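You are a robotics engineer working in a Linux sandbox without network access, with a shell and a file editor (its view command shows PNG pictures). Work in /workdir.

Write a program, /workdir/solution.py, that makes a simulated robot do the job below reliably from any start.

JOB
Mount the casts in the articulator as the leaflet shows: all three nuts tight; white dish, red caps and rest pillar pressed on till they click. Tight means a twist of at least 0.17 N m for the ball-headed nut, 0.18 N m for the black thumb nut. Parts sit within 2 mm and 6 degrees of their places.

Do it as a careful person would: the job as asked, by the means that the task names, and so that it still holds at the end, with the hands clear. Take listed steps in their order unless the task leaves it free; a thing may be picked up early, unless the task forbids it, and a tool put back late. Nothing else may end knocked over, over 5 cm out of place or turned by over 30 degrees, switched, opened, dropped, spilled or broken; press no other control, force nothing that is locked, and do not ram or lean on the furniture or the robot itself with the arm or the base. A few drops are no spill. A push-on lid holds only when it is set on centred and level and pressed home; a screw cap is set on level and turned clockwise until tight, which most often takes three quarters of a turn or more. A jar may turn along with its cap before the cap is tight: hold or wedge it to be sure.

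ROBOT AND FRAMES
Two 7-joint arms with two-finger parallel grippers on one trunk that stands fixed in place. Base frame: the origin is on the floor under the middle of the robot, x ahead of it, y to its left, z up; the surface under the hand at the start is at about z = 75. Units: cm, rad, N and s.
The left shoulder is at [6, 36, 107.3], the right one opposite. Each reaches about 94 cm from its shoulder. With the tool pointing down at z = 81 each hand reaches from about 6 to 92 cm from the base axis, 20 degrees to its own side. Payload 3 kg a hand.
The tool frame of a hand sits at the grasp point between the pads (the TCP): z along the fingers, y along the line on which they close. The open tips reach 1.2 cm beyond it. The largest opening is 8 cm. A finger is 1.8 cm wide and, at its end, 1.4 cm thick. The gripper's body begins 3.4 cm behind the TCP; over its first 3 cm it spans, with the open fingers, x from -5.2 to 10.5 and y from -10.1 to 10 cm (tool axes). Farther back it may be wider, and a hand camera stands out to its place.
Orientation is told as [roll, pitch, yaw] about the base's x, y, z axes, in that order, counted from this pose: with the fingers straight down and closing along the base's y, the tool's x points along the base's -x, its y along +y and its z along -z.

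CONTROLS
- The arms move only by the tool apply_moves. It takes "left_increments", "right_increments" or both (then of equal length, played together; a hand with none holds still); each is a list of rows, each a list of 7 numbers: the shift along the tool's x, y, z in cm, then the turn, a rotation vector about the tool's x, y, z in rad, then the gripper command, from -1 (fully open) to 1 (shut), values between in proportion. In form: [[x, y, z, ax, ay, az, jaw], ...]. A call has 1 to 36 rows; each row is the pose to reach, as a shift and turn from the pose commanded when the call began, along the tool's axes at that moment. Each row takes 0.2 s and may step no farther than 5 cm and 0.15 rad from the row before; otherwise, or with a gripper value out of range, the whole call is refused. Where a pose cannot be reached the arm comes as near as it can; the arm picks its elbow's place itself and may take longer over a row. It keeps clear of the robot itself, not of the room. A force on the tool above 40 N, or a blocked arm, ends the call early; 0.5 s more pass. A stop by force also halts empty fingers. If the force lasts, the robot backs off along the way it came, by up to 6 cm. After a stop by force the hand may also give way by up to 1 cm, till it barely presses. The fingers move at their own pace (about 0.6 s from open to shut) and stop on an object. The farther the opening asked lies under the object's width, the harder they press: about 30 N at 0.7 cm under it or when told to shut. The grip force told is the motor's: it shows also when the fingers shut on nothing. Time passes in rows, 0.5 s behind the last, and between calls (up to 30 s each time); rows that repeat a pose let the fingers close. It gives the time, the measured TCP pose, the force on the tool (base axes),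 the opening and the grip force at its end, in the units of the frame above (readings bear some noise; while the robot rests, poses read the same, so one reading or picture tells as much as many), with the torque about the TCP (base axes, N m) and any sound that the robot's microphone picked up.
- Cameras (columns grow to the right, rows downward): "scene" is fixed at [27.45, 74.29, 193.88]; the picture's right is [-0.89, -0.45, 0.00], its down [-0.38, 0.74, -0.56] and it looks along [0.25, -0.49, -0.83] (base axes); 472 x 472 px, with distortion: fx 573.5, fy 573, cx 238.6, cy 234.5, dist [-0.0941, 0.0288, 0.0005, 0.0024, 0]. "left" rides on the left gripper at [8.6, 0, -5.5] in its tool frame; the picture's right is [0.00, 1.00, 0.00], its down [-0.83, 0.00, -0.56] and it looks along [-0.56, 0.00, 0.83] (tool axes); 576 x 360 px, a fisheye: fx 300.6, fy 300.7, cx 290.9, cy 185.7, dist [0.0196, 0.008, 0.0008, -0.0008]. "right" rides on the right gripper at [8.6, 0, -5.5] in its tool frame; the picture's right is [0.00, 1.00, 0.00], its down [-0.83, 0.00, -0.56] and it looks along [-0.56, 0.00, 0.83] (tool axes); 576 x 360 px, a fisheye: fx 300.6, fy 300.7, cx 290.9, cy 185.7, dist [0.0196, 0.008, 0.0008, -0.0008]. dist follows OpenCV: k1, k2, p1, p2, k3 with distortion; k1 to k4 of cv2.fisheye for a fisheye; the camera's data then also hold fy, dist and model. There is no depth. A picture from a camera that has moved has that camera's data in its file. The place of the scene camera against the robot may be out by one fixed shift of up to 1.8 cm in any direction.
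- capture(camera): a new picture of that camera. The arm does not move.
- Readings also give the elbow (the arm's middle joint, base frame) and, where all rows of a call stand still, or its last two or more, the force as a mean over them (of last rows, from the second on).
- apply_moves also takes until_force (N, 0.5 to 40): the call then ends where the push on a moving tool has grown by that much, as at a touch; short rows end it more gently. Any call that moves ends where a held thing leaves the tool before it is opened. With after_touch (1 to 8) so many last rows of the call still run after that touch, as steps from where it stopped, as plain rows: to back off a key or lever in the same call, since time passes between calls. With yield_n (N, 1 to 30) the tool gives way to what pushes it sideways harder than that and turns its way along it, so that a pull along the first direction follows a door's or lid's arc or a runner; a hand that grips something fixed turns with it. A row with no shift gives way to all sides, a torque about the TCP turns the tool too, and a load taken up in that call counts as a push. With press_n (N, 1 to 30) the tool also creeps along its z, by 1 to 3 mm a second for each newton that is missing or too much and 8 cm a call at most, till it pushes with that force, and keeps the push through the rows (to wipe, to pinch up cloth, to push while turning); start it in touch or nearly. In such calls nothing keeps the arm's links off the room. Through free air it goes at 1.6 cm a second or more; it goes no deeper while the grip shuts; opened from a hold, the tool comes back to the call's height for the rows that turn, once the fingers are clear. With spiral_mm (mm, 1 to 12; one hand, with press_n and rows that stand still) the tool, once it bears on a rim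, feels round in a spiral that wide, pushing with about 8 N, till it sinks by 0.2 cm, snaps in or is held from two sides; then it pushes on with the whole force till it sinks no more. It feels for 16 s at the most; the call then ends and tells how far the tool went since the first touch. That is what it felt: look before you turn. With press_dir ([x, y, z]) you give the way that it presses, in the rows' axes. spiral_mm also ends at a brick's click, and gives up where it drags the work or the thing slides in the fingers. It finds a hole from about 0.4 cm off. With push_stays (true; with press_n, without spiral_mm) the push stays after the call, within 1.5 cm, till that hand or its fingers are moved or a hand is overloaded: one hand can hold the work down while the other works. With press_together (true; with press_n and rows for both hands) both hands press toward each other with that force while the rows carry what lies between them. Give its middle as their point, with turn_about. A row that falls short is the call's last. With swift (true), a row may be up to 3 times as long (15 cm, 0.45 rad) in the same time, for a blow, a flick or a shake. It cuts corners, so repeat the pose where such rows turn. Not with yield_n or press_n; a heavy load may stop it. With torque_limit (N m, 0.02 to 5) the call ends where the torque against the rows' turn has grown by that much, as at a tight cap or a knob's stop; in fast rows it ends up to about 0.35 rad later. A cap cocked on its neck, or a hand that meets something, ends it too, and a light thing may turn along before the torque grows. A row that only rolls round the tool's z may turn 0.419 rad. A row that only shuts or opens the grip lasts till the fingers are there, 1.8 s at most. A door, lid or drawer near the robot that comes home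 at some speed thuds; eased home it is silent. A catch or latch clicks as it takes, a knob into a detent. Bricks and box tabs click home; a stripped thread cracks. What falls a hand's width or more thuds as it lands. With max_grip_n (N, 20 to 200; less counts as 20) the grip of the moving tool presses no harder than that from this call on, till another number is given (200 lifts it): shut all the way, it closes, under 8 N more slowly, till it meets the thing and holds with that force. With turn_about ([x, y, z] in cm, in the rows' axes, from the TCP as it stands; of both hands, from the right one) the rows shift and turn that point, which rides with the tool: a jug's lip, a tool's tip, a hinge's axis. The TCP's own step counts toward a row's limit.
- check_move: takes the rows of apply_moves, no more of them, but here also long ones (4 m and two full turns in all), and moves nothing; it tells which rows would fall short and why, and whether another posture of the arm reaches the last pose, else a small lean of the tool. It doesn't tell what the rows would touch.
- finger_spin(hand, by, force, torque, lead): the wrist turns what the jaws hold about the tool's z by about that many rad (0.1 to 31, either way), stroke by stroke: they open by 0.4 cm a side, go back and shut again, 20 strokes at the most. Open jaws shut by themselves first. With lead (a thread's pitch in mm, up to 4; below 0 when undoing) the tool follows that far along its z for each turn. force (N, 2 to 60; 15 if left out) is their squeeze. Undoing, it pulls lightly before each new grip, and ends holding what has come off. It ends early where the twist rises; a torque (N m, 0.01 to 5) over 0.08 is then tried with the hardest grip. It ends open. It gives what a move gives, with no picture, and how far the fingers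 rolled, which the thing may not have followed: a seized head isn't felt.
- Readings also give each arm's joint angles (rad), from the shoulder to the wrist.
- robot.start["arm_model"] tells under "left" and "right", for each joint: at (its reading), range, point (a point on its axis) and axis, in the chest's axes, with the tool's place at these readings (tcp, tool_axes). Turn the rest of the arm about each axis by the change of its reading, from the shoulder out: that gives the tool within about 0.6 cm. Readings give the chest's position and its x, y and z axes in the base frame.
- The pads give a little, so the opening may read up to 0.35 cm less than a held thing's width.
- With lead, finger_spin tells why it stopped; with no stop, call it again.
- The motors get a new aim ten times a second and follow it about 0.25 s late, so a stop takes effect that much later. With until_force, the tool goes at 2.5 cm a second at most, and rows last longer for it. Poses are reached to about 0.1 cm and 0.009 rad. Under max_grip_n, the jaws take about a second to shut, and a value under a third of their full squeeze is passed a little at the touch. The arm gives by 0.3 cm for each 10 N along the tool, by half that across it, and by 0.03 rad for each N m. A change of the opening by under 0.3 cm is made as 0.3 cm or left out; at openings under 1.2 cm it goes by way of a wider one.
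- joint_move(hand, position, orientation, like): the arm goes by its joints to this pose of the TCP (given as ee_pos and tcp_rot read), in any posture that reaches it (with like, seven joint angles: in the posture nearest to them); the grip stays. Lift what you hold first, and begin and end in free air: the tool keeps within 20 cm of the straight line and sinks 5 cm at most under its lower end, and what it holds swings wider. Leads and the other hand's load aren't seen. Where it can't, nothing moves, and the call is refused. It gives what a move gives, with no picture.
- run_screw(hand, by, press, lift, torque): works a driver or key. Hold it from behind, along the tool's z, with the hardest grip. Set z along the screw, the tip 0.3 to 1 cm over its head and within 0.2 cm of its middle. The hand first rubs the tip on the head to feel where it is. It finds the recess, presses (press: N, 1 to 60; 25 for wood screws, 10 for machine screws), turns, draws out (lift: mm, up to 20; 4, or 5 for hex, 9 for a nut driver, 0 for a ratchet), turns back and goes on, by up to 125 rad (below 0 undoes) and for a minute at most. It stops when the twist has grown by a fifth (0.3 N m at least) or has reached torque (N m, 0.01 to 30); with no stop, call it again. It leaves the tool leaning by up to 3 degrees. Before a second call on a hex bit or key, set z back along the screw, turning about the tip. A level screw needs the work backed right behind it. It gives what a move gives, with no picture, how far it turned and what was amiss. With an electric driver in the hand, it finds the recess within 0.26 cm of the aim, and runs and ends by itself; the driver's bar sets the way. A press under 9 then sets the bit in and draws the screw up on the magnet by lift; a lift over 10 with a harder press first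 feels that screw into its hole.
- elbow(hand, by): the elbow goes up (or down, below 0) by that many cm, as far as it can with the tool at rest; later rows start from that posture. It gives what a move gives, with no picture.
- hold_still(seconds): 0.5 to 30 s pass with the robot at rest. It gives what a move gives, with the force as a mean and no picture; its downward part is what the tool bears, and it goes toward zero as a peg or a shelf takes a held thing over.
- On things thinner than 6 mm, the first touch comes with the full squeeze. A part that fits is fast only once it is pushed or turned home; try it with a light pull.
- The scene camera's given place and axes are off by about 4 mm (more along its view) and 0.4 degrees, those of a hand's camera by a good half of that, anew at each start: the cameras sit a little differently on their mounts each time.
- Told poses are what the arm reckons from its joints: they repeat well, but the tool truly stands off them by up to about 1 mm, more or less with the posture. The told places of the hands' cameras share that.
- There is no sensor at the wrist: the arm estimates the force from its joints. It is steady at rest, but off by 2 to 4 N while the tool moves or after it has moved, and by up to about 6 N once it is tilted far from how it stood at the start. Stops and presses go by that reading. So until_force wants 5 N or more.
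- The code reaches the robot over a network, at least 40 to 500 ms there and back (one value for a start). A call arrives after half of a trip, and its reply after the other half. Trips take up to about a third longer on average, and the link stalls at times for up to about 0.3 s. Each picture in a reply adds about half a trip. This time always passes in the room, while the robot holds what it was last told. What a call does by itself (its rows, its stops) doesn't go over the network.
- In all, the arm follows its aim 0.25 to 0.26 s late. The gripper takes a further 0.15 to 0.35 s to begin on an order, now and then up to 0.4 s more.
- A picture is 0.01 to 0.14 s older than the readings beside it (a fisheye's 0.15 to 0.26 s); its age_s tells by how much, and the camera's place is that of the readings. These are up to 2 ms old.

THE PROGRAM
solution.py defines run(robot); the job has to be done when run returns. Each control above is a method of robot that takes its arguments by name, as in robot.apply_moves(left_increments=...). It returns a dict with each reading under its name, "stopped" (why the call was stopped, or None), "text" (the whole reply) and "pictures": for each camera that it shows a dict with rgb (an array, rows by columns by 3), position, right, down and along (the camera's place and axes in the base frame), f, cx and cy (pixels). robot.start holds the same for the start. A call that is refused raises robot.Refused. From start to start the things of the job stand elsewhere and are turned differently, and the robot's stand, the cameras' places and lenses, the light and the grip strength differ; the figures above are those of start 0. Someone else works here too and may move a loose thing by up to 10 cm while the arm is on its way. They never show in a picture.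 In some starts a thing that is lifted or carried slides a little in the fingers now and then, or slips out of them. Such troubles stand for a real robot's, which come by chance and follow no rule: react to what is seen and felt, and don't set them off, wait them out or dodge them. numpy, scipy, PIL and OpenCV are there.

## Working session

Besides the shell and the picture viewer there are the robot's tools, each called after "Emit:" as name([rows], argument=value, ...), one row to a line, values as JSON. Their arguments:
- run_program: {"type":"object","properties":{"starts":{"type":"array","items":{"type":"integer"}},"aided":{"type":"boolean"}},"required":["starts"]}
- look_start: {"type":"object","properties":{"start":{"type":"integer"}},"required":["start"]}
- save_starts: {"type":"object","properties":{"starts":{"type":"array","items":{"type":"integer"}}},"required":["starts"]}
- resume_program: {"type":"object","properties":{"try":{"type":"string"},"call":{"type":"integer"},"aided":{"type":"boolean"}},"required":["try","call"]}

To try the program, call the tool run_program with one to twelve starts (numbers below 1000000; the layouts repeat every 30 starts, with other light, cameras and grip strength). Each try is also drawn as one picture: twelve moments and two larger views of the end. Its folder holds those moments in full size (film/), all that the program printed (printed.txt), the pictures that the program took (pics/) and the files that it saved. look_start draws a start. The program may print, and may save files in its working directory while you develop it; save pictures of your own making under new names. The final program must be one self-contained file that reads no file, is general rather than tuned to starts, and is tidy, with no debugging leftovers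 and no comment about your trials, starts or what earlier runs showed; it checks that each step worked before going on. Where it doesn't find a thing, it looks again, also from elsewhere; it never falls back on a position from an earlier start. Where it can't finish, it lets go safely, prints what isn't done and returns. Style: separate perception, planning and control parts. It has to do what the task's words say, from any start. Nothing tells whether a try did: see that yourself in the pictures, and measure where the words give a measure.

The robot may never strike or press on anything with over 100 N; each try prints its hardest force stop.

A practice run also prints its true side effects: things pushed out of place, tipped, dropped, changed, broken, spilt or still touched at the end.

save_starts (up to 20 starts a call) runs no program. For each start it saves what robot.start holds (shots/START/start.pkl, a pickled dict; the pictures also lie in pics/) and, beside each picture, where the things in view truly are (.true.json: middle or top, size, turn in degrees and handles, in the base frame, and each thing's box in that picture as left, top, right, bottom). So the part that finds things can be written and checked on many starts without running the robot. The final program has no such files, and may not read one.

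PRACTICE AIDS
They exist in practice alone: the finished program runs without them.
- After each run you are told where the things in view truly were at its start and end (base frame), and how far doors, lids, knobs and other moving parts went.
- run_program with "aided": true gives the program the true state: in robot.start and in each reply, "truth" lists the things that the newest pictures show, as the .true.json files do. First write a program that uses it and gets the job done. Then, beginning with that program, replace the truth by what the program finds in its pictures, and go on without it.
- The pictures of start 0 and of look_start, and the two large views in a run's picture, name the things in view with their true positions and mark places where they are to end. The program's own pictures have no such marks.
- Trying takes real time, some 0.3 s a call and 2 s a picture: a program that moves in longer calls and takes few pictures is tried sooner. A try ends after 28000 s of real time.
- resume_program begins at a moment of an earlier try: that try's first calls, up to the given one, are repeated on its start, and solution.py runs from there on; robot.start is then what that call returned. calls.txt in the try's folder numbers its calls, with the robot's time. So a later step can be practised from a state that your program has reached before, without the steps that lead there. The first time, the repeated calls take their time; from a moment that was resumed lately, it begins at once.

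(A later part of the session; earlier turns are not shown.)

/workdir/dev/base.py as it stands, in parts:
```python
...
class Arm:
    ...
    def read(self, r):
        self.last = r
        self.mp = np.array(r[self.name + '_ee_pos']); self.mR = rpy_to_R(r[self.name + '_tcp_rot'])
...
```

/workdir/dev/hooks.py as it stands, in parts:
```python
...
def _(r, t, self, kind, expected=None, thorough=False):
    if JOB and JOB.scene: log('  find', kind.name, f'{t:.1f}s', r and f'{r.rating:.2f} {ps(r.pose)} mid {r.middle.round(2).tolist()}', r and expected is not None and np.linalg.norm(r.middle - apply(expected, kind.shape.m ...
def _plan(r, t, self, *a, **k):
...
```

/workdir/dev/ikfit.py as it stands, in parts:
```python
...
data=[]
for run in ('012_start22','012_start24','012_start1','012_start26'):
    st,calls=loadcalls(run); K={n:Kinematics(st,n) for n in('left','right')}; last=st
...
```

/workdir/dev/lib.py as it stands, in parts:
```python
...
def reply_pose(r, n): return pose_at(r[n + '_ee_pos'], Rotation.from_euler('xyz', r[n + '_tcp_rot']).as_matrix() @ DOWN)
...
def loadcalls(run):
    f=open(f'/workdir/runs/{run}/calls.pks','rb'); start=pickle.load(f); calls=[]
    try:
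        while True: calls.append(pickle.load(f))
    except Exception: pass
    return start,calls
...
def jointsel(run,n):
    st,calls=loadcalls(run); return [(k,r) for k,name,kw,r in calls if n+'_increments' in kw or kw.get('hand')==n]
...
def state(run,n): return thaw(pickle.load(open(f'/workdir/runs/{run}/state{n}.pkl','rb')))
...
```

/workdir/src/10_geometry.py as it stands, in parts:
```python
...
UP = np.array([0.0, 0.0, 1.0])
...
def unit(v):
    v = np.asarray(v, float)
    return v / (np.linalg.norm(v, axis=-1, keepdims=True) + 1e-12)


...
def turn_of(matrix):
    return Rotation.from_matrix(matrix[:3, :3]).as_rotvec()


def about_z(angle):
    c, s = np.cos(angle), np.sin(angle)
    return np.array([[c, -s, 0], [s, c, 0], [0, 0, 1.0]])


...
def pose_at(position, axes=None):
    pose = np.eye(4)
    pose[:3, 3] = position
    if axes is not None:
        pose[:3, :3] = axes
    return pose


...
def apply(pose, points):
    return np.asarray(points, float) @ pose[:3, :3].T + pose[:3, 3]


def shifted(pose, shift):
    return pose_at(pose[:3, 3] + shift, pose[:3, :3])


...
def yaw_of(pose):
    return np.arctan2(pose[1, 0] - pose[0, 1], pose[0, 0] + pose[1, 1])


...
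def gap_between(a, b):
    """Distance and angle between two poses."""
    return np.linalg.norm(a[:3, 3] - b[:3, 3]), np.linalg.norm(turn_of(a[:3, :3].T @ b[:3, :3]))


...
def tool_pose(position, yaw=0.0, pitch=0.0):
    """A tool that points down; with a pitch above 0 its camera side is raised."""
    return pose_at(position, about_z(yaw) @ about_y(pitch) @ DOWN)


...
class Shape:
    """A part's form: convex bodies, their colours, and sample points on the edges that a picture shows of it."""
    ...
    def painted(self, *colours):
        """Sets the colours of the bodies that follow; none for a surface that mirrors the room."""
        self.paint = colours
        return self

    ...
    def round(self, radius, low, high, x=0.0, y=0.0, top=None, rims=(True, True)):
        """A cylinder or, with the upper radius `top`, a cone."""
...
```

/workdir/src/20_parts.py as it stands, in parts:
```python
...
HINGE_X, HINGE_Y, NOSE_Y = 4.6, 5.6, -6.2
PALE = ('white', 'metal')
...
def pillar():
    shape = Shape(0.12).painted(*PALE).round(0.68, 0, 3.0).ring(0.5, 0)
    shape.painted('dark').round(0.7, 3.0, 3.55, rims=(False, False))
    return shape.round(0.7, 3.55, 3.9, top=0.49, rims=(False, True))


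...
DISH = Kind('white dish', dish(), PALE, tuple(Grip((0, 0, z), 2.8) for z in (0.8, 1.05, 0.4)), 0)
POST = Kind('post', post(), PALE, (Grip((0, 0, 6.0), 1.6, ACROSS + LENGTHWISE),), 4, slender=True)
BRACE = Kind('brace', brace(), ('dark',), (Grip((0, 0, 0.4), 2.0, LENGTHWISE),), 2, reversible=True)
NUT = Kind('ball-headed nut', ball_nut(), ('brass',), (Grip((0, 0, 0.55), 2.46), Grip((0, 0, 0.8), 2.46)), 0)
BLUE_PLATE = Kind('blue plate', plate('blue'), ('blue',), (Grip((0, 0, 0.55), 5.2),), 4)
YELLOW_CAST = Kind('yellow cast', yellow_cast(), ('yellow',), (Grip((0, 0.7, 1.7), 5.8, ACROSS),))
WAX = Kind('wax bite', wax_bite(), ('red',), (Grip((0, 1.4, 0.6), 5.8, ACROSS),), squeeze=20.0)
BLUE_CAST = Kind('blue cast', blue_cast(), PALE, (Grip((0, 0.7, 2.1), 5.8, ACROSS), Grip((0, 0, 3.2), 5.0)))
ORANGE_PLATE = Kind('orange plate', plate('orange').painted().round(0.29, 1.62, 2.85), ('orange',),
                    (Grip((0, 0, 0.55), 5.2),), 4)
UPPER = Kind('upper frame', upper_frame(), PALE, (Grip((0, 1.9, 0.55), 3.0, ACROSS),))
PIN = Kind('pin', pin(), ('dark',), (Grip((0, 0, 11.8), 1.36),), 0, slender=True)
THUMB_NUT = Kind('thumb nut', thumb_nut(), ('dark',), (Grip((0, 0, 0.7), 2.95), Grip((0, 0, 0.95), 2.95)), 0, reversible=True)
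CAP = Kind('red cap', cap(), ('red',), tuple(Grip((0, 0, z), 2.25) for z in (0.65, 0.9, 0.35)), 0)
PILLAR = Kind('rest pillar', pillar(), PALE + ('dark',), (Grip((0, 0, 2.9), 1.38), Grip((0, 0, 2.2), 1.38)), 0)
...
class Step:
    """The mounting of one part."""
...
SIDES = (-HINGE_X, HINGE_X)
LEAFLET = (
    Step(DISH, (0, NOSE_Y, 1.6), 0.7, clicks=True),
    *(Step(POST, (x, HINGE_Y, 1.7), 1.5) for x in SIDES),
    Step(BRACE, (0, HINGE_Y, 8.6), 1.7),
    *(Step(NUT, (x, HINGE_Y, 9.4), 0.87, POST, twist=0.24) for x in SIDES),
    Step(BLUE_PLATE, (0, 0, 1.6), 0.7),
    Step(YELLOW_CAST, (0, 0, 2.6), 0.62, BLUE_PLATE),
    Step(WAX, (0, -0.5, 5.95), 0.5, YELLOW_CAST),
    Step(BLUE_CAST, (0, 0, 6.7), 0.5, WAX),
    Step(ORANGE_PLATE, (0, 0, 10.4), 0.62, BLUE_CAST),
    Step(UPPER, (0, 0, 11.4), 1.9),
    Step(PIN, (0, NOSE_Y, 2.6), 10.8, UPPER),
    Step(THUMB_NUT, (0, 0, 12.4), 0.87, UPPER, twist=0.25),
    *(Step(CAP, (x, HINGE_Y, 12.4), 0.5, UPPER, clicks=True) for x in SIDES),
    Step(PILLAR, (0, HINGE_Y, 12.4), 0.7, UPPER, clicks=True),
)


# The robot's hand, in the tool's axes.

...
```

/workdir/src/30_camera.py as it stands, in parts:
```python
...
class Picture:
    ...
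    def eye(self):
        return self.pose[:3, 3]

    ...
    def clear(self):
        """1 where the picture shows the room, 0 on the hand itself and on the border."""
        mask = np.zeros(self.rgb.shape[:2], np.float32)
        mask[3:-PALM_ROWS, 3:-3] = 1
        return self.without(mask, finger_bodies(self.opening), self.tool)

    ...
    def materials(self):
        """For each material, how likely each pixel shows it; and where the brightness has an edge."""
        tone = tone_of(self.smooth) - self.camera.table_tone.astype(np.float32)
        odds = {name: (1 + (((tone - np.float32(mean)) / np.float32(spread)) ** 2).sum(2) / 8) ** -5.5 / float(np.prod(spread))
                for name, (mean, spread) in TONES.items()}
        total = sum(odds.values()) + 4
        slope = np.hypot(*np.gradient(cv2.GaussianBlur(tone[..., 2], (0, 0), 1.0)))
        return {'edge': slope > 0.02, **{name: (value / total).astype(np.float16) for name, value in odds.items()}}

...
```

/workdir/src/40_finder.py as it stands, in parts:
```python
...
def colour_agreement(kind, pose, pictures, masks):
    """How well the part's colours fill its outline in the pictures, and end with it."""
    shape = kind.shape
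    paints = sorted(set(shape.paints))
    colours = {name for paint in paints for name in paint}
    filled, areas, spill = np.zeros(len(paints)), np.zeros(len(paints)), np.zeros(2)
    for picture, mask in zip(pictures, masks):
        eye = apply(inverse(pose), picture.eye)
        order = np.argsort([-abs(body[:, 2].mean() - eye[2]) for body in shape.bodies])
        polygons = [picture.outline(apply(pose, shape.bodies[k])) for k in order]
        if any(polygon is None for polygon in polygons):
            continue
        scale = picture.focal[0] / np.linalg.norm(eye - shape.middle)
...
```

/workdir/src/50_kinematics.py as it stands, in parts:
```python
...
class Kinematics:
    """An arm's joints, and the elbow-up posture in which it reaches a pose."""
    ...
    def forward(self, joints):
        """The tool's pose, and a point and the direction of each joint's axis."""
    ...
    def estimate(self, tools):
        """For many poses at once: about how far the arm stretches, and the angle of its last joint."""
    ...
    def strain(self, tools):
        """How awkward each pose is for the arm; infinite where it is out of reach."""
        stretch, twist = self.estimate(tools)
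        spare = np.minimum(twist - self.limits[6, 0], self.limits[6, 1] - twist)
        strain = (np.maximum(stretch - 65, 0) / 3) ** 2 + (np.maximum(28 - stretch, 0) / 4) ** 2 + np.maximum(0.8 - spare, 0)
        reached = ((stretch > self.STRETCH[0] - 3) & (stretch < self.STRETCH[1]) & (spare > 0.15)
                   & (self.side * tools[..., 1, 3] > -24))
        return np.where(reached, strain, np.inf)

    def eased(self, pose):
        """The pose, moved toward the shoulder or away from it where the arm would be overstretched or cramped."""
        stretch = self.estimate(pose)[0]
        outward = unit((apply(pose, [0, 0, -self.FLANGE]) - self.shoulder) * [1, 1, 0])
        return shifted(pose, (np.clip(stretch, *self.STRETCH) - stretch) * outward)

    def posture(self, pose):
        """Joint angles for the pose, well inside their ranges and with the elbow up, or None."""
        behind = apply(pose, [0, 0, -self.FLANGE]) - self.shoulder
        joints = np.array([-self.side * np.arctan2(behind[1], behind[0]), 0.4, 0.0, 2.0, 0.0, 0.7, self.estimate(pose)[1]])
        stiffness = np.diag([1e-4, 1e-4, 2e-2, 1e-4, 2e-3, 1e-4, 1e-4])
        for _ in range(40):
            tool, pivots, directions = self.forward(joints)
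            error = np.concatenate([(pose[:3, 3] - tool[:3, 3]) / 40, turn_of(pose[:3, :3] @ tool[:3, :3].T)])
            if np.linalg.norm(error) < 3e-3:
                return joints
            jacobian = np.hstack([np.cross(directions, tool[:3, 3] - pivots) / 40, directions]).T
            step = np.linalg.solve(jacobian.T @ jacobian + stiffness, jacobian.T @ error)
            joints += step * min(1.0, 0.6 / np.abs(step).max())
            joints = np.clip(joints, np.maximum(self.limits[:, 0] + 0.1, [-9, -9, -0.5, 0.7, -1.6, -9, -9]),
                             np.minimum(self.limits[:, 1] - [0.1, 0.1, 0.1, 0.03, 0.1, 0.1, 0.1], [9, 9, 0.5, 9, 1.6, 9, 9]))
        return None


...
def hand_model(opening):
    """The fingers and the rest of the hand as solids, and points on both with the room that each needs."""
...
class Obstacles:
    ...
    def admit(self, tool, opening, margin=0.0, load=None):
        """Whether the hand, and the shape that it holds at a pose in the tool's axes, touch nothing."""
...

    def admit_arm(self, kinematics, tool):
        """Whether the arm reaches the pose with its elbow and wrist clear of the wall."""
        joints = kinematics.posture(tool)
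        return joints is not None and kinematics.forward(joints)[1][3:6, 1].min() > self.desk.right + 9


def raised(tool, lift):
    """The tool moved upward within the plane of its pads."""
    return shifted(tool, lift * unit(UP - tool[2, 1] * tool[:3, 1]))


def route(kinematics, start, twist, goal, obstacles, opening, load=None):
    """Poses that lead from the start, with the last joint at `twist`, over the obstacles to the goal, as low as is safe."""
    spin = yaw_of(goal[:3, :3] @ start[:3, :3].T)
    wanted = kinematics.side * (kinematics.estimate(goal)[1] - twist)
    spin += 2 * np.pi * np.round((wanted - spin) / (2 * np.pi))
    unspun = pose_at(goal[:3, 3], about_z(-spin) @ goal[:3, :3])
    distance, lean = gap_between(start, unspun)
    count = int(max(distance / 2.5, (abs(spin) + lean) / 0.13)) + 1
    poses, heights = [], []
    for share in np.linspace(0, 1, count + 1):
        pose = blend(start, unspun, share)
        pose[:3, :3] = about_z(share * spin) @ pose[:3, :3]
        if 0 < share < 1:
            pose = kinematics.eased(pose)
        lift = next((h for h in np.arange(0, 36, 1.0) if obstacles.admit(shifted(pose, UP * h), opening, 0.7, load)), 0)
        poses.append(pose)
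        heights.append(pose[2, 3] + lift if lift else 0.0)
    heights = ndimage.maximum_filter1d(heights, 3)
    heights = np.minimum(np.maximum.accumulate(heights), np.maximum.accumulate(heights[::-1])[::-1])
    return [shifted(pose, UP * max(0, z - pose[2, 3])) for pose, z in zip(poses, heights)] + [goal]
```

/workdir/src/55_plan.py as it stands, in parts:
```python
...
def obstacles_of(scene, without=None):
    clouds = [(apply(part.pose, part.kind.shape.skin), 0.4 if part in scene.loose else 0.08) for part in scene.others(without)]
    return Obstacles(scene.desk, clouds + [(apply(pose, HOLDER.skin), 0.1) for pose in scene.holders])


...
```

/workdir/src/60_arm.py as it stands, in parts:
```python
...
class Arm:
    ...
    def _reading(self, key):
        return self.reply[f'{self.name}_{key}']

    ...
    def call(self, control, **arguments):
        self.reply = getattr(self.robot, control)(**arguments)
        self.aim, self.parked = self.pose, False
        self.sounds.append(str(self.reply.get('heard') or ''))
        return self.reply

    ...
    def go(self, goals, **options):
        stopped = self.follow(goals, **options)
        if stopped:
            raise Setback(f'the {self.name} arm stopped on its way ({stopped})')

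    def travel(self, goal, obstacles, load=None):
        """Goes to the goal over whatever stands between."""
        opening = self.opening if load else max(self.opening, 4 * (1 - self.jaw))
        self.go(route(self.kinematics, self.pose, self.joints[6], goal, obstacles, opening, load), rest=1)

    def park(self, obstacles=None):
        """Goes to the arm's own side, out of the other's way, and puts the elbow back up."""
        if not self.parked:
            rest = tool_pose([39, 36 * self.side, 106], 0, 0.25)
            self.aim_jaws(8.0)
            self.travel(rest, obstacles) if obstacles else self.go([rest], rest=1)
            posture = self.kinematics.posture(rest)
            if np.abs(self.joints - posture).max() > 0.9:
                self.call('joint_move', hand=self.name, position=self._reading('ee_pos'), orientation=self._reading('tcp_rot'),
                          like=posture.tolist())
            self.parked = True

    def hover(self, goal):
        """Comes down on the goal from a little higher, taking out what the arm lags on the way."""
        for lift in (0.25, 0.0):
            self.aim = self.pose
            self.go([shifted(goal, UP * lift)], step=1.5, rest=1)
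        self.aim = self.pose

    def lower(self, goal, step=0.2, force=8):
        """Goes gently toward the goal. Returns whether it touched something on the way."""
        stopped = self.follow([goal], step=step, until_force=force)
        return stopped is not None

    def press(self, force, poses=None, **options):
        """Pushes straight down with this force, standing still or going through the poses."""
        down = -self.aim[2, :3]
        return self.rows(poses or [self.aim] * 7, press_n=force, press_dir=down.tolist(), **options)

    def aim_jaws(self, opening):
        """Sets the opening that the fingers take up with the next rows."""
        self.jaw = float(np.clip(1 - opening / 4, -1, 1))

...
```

```bash
cd /workdir; python3 - <<'E'
def sub(p, old, new, count=1):
    s=open(p).read(); assert old in s, (p, old[:60]); open(p,'w').write(s.replace(old,new) if count==0 else s.replace(old,new,count))
def between(p,a,b,new):
    s=open(p).read(); i=s.index(a); j=s.index(b,i) if b else len(s); open(p,'w').write(s[:i]+new+s[j:])
open('dev/ed.py','w').write('''def sub(p, old, new, count=1):
    p='/workdir/'+p; s=open(p).read(); assert old in s, (p, old[:60]); open(p,'w').write(s.replace(old,new) if count==0 else s.replace(old,new,count))
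def between(p,a,b,new):
    p='/workdir/'+p; s=open(p).read(); i=s.index(a); j=s.index(b,i) if b else len(s); open(p,'w').write(s[:i]+new+s[j:])
''')
# heights
between('src/20_parts.py',"LEAFLET = (","# The robot's hand",'''LEAFLET = (
    Step(DISH, (0, NOSE_Y, 1.6), 0.7, clicks=True),
    *(Step(POST, (x, HINGE_Y, 1.7), 1.5) for x in SIDES),
    Step(BRACE, (0, HINGE_Y, 8.58), 1.75),
    *(Step(NUT, (x, HINGE_Y, 9.38), 0.87, POST, twist=0.24) for x in SIDES),
    Step(BLUE_PLATE, (0, 0, 1.6), 0.7),
    Step(YELLOW_CAST, (0, 0, 2.6), 0.62, BLUE_PLATE),
    Step(WAX, (0, -0.5, 5.87), 0.55, YELLOW_CAST),
    Step(BLUE_CAST, (0, 0, 6.53), 0.6, WAX),
    Step(ORANGE_PLATE, (0, 0, 10.25), 0.7, BLUE_CAST),
    Step(UPPER, (0, 0, 11.3), 2.0),
    Step(PIN, (0, NOSE_Y, 2.82), 10.6, UPPER),
    Step(THUMB_NUT, (0, 0, 12.32), 0.63, UPPER, twist=0.25),
    *(Step(CAP, (x, HINGE_Y, 12.33), 0.55, UPPER, clicks=True) for x in SIDES),
    Step(PILLAR, (0, HINGE_Y, 12.32), 0.75, UPPER, clicks=True),
)


''')
# pillar colours
sub('src/20_parts.py',"Shape(0.12).painted(*PALE).round(0.68, 0, 3.0)","Shape(0.12).painted(*PALE, 'mirror').round(0.68, 0, 3.0)")
sub('src/30_camera.py',"""        return {'edge': slope > 0.02, **{name: (value / total).astype(np.float16) for name, value in odds.items()}}""",
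"""        odds['mirror'] = 0.65 * (odds['table'] + odds['mat'])
        return {'edge': slope > 0.02, **{name: (value / total).astype(np.float16) for name, value in odds.items()}}""")
sub('src/40_finder.py',"colours = {name for paint in paints for name in paint}","colours = {name for paint in paints for name in paint} - {'mirror'}")
# kinematics
sub('src/50_kinematics.py','''    def posture(self, pose):''','''    def _error(self, joints, pose):
        """How far the tool is from the pose, and how each joint moves it."""
        tool, pivots, directions = self.forward(joints)
        error = np.concatenate([(pose[:3, 3] - tool[:3, 3]) / 40, turn_of(pose[:3, :3] @ tool[:3, :3].T)])
        return error, np.hstack([np.cross(directions, tool[:3, 3] - pivots) / 40, directions]).T

    def drift(self, joints, poses):
        """The joint angles through which the arm goes when it follows the poses: it moves its joints as little as it can."""
        path, last = [joints], self.forward(joints)[0]
        for pose in poses:
            distance, angle = gap_between(last, pose)
            count = int(max(distance / 3, angle / 0.15)) + 1
            for k in range(count):
                error, jacobian = self._error(path[-1], blend(last, pose, (k + 1) / count))
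                path.append(path[-1] + jacobian.T @ np.linalg.solve(jacobian @ jacobian.T + 1e-4 * np.eye(6), error))
            last = pose
        return np.array(path)

    def swing(self, joints, way, count):
        """Postures, a small step apart, in which the elbow swings round one way while the tool stays where it is."""
        pose, path, direction = self.forward(joints)[0], [joints], None
        for _ in range(count):
            error, jacobian = self._error(path[-1], pose)
            free = np.linalg.svd(jacobian)[2][-1]
            direction = free * np.sign(way * free[2] if direction is None else free @ direction)
            path.append(path[-1] + 0.15 * direction + np.linalg.pinv(jacobian) @ error)
        return path[1:]

    def posture(self, pose):''')
between('src/50_kinematics.py',"            tool, pivots, directions = self.forward(joints)\n            error = np.concatenate([(pose[:3, 3] - tool[:3, 3]) / 40, turn_of(pose[:3, :3] @ tool[:3, :3].T)])\n            if np.linalg.norm(error) < 3e-3","            step = np.linalg.solve(jacobian.T",'''            error, jacobian = self._error(joints, pose)
            if np.linalg.norm(error) < 3e-3:
                return joints
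''')
between('src/50_kinematics.py',"    def admit_arm(self","def raised(",'''    def admit_arm(self, kinematics, tool):
        """Whether the arm reaches the pose with its elbow and wrist clear of the wall."""
        joints = kinematics.posture(tool)
        return joints is not None and kinematics.forward(joints)[1][3:6, 1].min() > self.desk.right + 10

    def off_wall(self, tool):
        """The pose, moved away from the wall where the hand would come too near to it."""
        lowest = apply(tool, hand_model(8.0)[2])[:, 1].min()
        return shifted(tool, [0, max(0.0, self.desk.right + 2.5 - lowest), 0])

    def trouble(self, kinematics, path):
        """How near a path of joint angles comes to the wall, the trunk and the joints' ends, and how askew it ends."""
        pivots = np.array([kinematics.forward(joints)[1] for joints in path])
        elbow, wrist = pivots[:, 3], pivots[:, 5]
        wall = np.maximum(self.desk.right + np.maximum(15.5 - elbow[:, 1], 10 - wrist[:, 1]), 0)
        trunk = np.maximum(26 - np.hypot(elbow[:, 0], elbow[:, 1]), 0)
        spare = np.minimum(path - kinematics.limits[:, 0], kinematics.limits[:, 1] - path)[:, [0, 1, 2, 4, 5, 6]].min(1)
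        reach = unit(wrist[-1] - kinematics.shoulder)
        upper_arm = elbow[-1] - kinematics.shoulder
        askew = np.arctan2(upper_arm @ unit(np.cross(UP, reach)), upper_arm @ unit(UP - reach[2] * reach))
        return (2 * wall.max() + 0.5 * trunk.max() + 10 * max(0.2 - spare.min(), 0) + (askew / 0.4) ** 2
                + max(abs(path[-1, 2]) - 0.8, 0))


def better_posture(kinematics, joints, poses, obstacles):
    """Postures through which the elbow should swing before the arm follows the poses; none if all is well."""
    best = (obstacles.trouble(kinematics, kinematics.drift(joints, poses)[1:]) - 1.2, [])
    for way in (-1, 1) if best[0] > 0 else ():
        swing = kinematics.swing(joints, way, 24)
        for k in range(1, len(swing), 2):
            path = np.vstack([swing[1:k + 1], kinematics.drift(swing[k], poses)])
            trouble = obstacles.trouble(kinematics, path) + 0.02 * k
            if trouble < best[0]:
                best = (trouble, swing[k::-4][::-1])
            elif trouble > best[0] + 6:
                break
    return best[1]


''')
between('src/50_kinematics.py',"def route(",None,'''def sweep_to(kinematics, start, twist, goal):
    """Poses on the straight way from the start, with the last joint at `twist`, to the goal, turning as that joint can."""
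    spin = yaw_of(goal[:3, :3] @ start[:3, :3].T)
    wanted = kinematics.side * (kinematics.estimate(goal)[1] - twist)
    spin += 2 * np.pi * np.round((wanted - spin) / (2 * np.pi))
    unspun = pose_at(goal[:3, 3], about_z(-spin) @ goal[:3, :3])
    distance, lean = gap_between(start, unspun)
    shares = np.linspace(0, 1, int(max(distance / 2.5, (abs(spin) + lean) / 0.13)) + 2)
    return [pose_at(pose[:3, 3], about_z(share * spin) @ pose[:3, :3])
            for share, pose in zip(shares, (blend(start, unspun, share) for share in shares))]


def route(kinematics, start, twist, goal, obstacles, opening, load=None):
    """That way, led round the wall and over the obstacles, as low as is safe."""
    poses = sweep_to(kinematics, start, twist, goal)
    poses[1:-1] = [obstacles.off_wall(kinematics.eased(pose)) for pose in poses[1:-1]]
    lifts = [next((h for h in np.arange(0, 36, 1.0) if obstacles.admit(shifted(pose, UP * h), opening, 0.7, load)), 0)
             for pose in poses]
    heights = ndimage.maximum_filter1d([pose[2, 3] + lift if lift else 0.0 for pose, lift in zip(poses, lifts)], 3)
    heights = np.minimum(np.maximum.accumulate(heights), np.maximum.accumulate(heights[::-1])[::-1])
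    return [shifted(pose, UP * max(0, z - pose[2, 3])) for pose, z in zip(poses, heights)] + [goal]
''')
sub('src/50_kinematics.py',"tools[..., 1, 3] > -24","tools[..., 1, 3] > -21")
between('src/60_arm.py',"    def travel(self","    def hover(self",'''    def travel(self, goal, obstacles, load=None):
        """Goes to the goal over whatever stands between, first swinging the elbow to where it will keep clear."""
        opening = self.opening if load else max(self.opening, 4 * (1 - self.jaw))

        def way():
            return route(self.kinematics, self.pose, self.joints[6], goal, obstacles, opening, load)
        poses = way()
        if better_posture(self.kinematics, self.joints, poses, obstacles):
            lift = next((h for h in range(8) if obstacles.admit(shifted(self.pose, UP * h), opening, 2.0, load)), 8)
            self.go([shifted(self.pose, UP * lift)], rest=1)
            here = {'position': self._reading('ee_pos'), 'orientation': self._reading('tcp_rot')}
            for posture in better_posture(self.kinematics, self.joints, way(), obstacles):
                self.call('joint_move', hand=self.name, like=posture.tolist(), **here)
            poses = way()
        self.go(poses, rest=1)

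    def park(self, obstacles=None):
        """Goes to the arm's own side, out of the other's way."""
        if not self.parked:
            rest = tool_pose([47, 48 if self.side > 0 else -36, 104], 0, 0.25)
            self.aim_jaws(8.0)
            self.travel(rest, obstacles) if obstacles else self.go([rest], rest=1)
            self.parked = True

    def settle(self, goal):
        """Goes to the goal through free air, and takes out what an earlier push has left of an error."""
        self.go(sweep_to(self.kinematics, self.pose, self.joints[6], goal)[1:], rest=1)
        for _ in range(2):
            if gap_between(self.pose, goal)[0] > 0.08:
                self.aim = self.pose
                self.go([goal], rest=1)

''')
E
cd dev; cat > t7.py <<'E'
from lib import *
import time
for run,ks in (('012_start22',(65,558)),('012_start26',(49,56,70)),('012_start1',(588,))):
    st,calls=loadcalls(run); K=Kinematics(st,'right'); scene=state(run,0); ob=obstacles_of(scene); L=jointsel(run,'right')
    for i,(k,r) in enumerate(L):
        if k in ks:
            r0=L[i-1][1]; q=np.array(r0['right_joint angles']); start=reply_pose(r0,'right'); goal=tool_pose([47,-36,104],0,.25)
            poses=route(K,start,q[6],goal,ob,8.); t0=time.time(); B=better_posture(K,q,poses,ob); t=time.time()-t0
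            for qq in [q]+B[-1:]:
                path=K.drift(qq,poses); print(run,k,len(B),f'{t:.1f}s',qq.round(1),'->',path[-1].round(1),'elbow min y',round(min(K.forward(j)[1][3,1] for j in path),1),round(ob.trouble(K,path),1))
            print('   dev',[round(gap_between(K.forward((a+b)/2)[0],K.forward(q)[0])[0],2) for a,b in zip([q]+B,B)], K.forward(q)[1][3].round(1), r0['right_elbow'])
E
python3 t7.py
```

```text
012_start22 65 2 0.1s [ 1.3  0.5 -0.5  2.1  0.4  0.6  0.5] -> [ 0.9 -0.4 -0.9  2.4 -0.3  1.3  0.2] elbow min y -45.2 4.6
012_start22 65 2 0.1s [ 0.7  0.5  0.   2.1 -0.   0.6  0.8] -> [ 0.3 -0.2 -0.3  2.4 -0.1  1.3  0.1] elbow min y -38.1 0.0
   dev [np.float64(0.08), np.float64(0.33)] [ 16.8 -15.6 130.4] [16.7, -15.69, 130.5]
012_start22 558 1 0.0s [-1.9  0.2  2.1  2.5 -0.3  0.7  0.2] -> [-2.1  0.4  2.2  2.4 -0.3  1.3  0.3] elbow min y -47.4 9.2
012_start22 558 1 0.0s [-2.3  0.1  2.5  2.5 -0.1  0.7  0.1] -> [-2.4  0.3  2.4  2.4 -0.2  1.3  0.2] elbow min y -42.5 1.9
   dev [np.float64(0.36)] [ 12.  -41.2 139. ] [11.99, -41.19, 138.99]
012_start26 49 0 0.0s [ 0.8  0.7 -0.2  1.6  0.1  0.9  1.5] -> [ 0.4 -0.2 -0.4  2.4 -0.1  1.3  0.1] elbow min y -38.8 0.1
   dev [] [ 25.3 -18.3 126.9] [25.2, -18.29, 126.9]
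012_start26 56 1 0.1s [ 1.   0.7 -0.5  1.6  0.4  0.9  1.4] -> [ 0.8 -0.3 -0.7  2.4 -0.2  1.3  0.2] elbow min y -42.5 7.0
012_start26 56 1 0.1s [ 0.7  0.7 -0.1  1.6  0.1  0.9  1.6] -> [ 0.3 -0.2 -0.3  2.4 -0.1  1.3  0.1] elbow min y -38.1 0.0
   dev [np.float64(0.66)] [ 22.8 -14.9 125.7] [22.8, -14.91, 125.7]
012_start26 70 1 0.0s [ 1.3  0.9 -0.9  1.5  0.7  1.1  1.2] -> [ 1.2 -0.6 -1.1  2.3 -0.5  1.4  0.4] elbow min y -52.0 30.3
012_start26 70 1 0.0s [ 1.4  1.  -1.   1.5  0.9  1.1  1.2] -> [ 2.1  0.5 -2.1  2.4  0.3  1.3 -0.3] elbow min y -24.1 6.1
   dev [np.float64(0.13)] [ 19.4 -10.4 122.6] [19.3, -10.39, 122.6]
012_start1 588 0 0.0s [-0.7  0.4  0.7  2.4 -0.5  0.5 -1.2] -> [-0.8 -0.3  0.8  2.4  0.2  1.3 -0.2] elbow min y -43.3 0.4
   dev [] [ 22.2 -43.3 134.7] [22.22, -43.29, 134.7]
```

```bash
cd /workdir; ls; wc -l src/* dev/*.py; ls runs | tail -20
```

```text
__pycache__
dev
pics
runs
shots
solution.py
src
start0
view
    14 src/00_head.py
   280 src/10_geometry.py
   242 src/20_parts.py
   269 src/30_camera.py
   155 src/35_desk.py
   298 src/40_finder.py
   215 src/50_kinematics.py
   305 src/55_plan.py
   148 src/60_arm.py
   136 src/70_lookout.py
   174 src/80_handler.py
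   142 src/90_job.py
    52 dev/base.py
    46 dev/cam.py
     4 dev/ed.py
    97 dev/hooks.py
    25 dev/ikfit.py
    22 dev/leaf.py
   132 dev/lib.py
    22 dev/meas1.py
    33 dev/meas2.py
    49 dev/meas3.py
    34 dev/meas4.py
    28 dev/meas5.py
    10 dev/mont.py
    23 dev/recorder.py
    10 dev/t1.py
    25 dev/t2.py
     7 dev/t3.py
    18 dev/t4.py
     9 dev/t5.py
    20 dev/t6.py
    11 dev/t7.py
    33 dev/t8.py
    16 dev/t9.py
    14 dev/truth.py
   126 dev/x_phys.py
    15 dev/x_survey.py
  3259 total
002_start1
004_start1
005_start1
006_start12
006_start3
007_start1
008_start30
008_start31
008_start32
008_start33
008_start34
008_start35
009_start22
010_start22
011_start22
012_start1
012_start22
012_start24
012_start26
```

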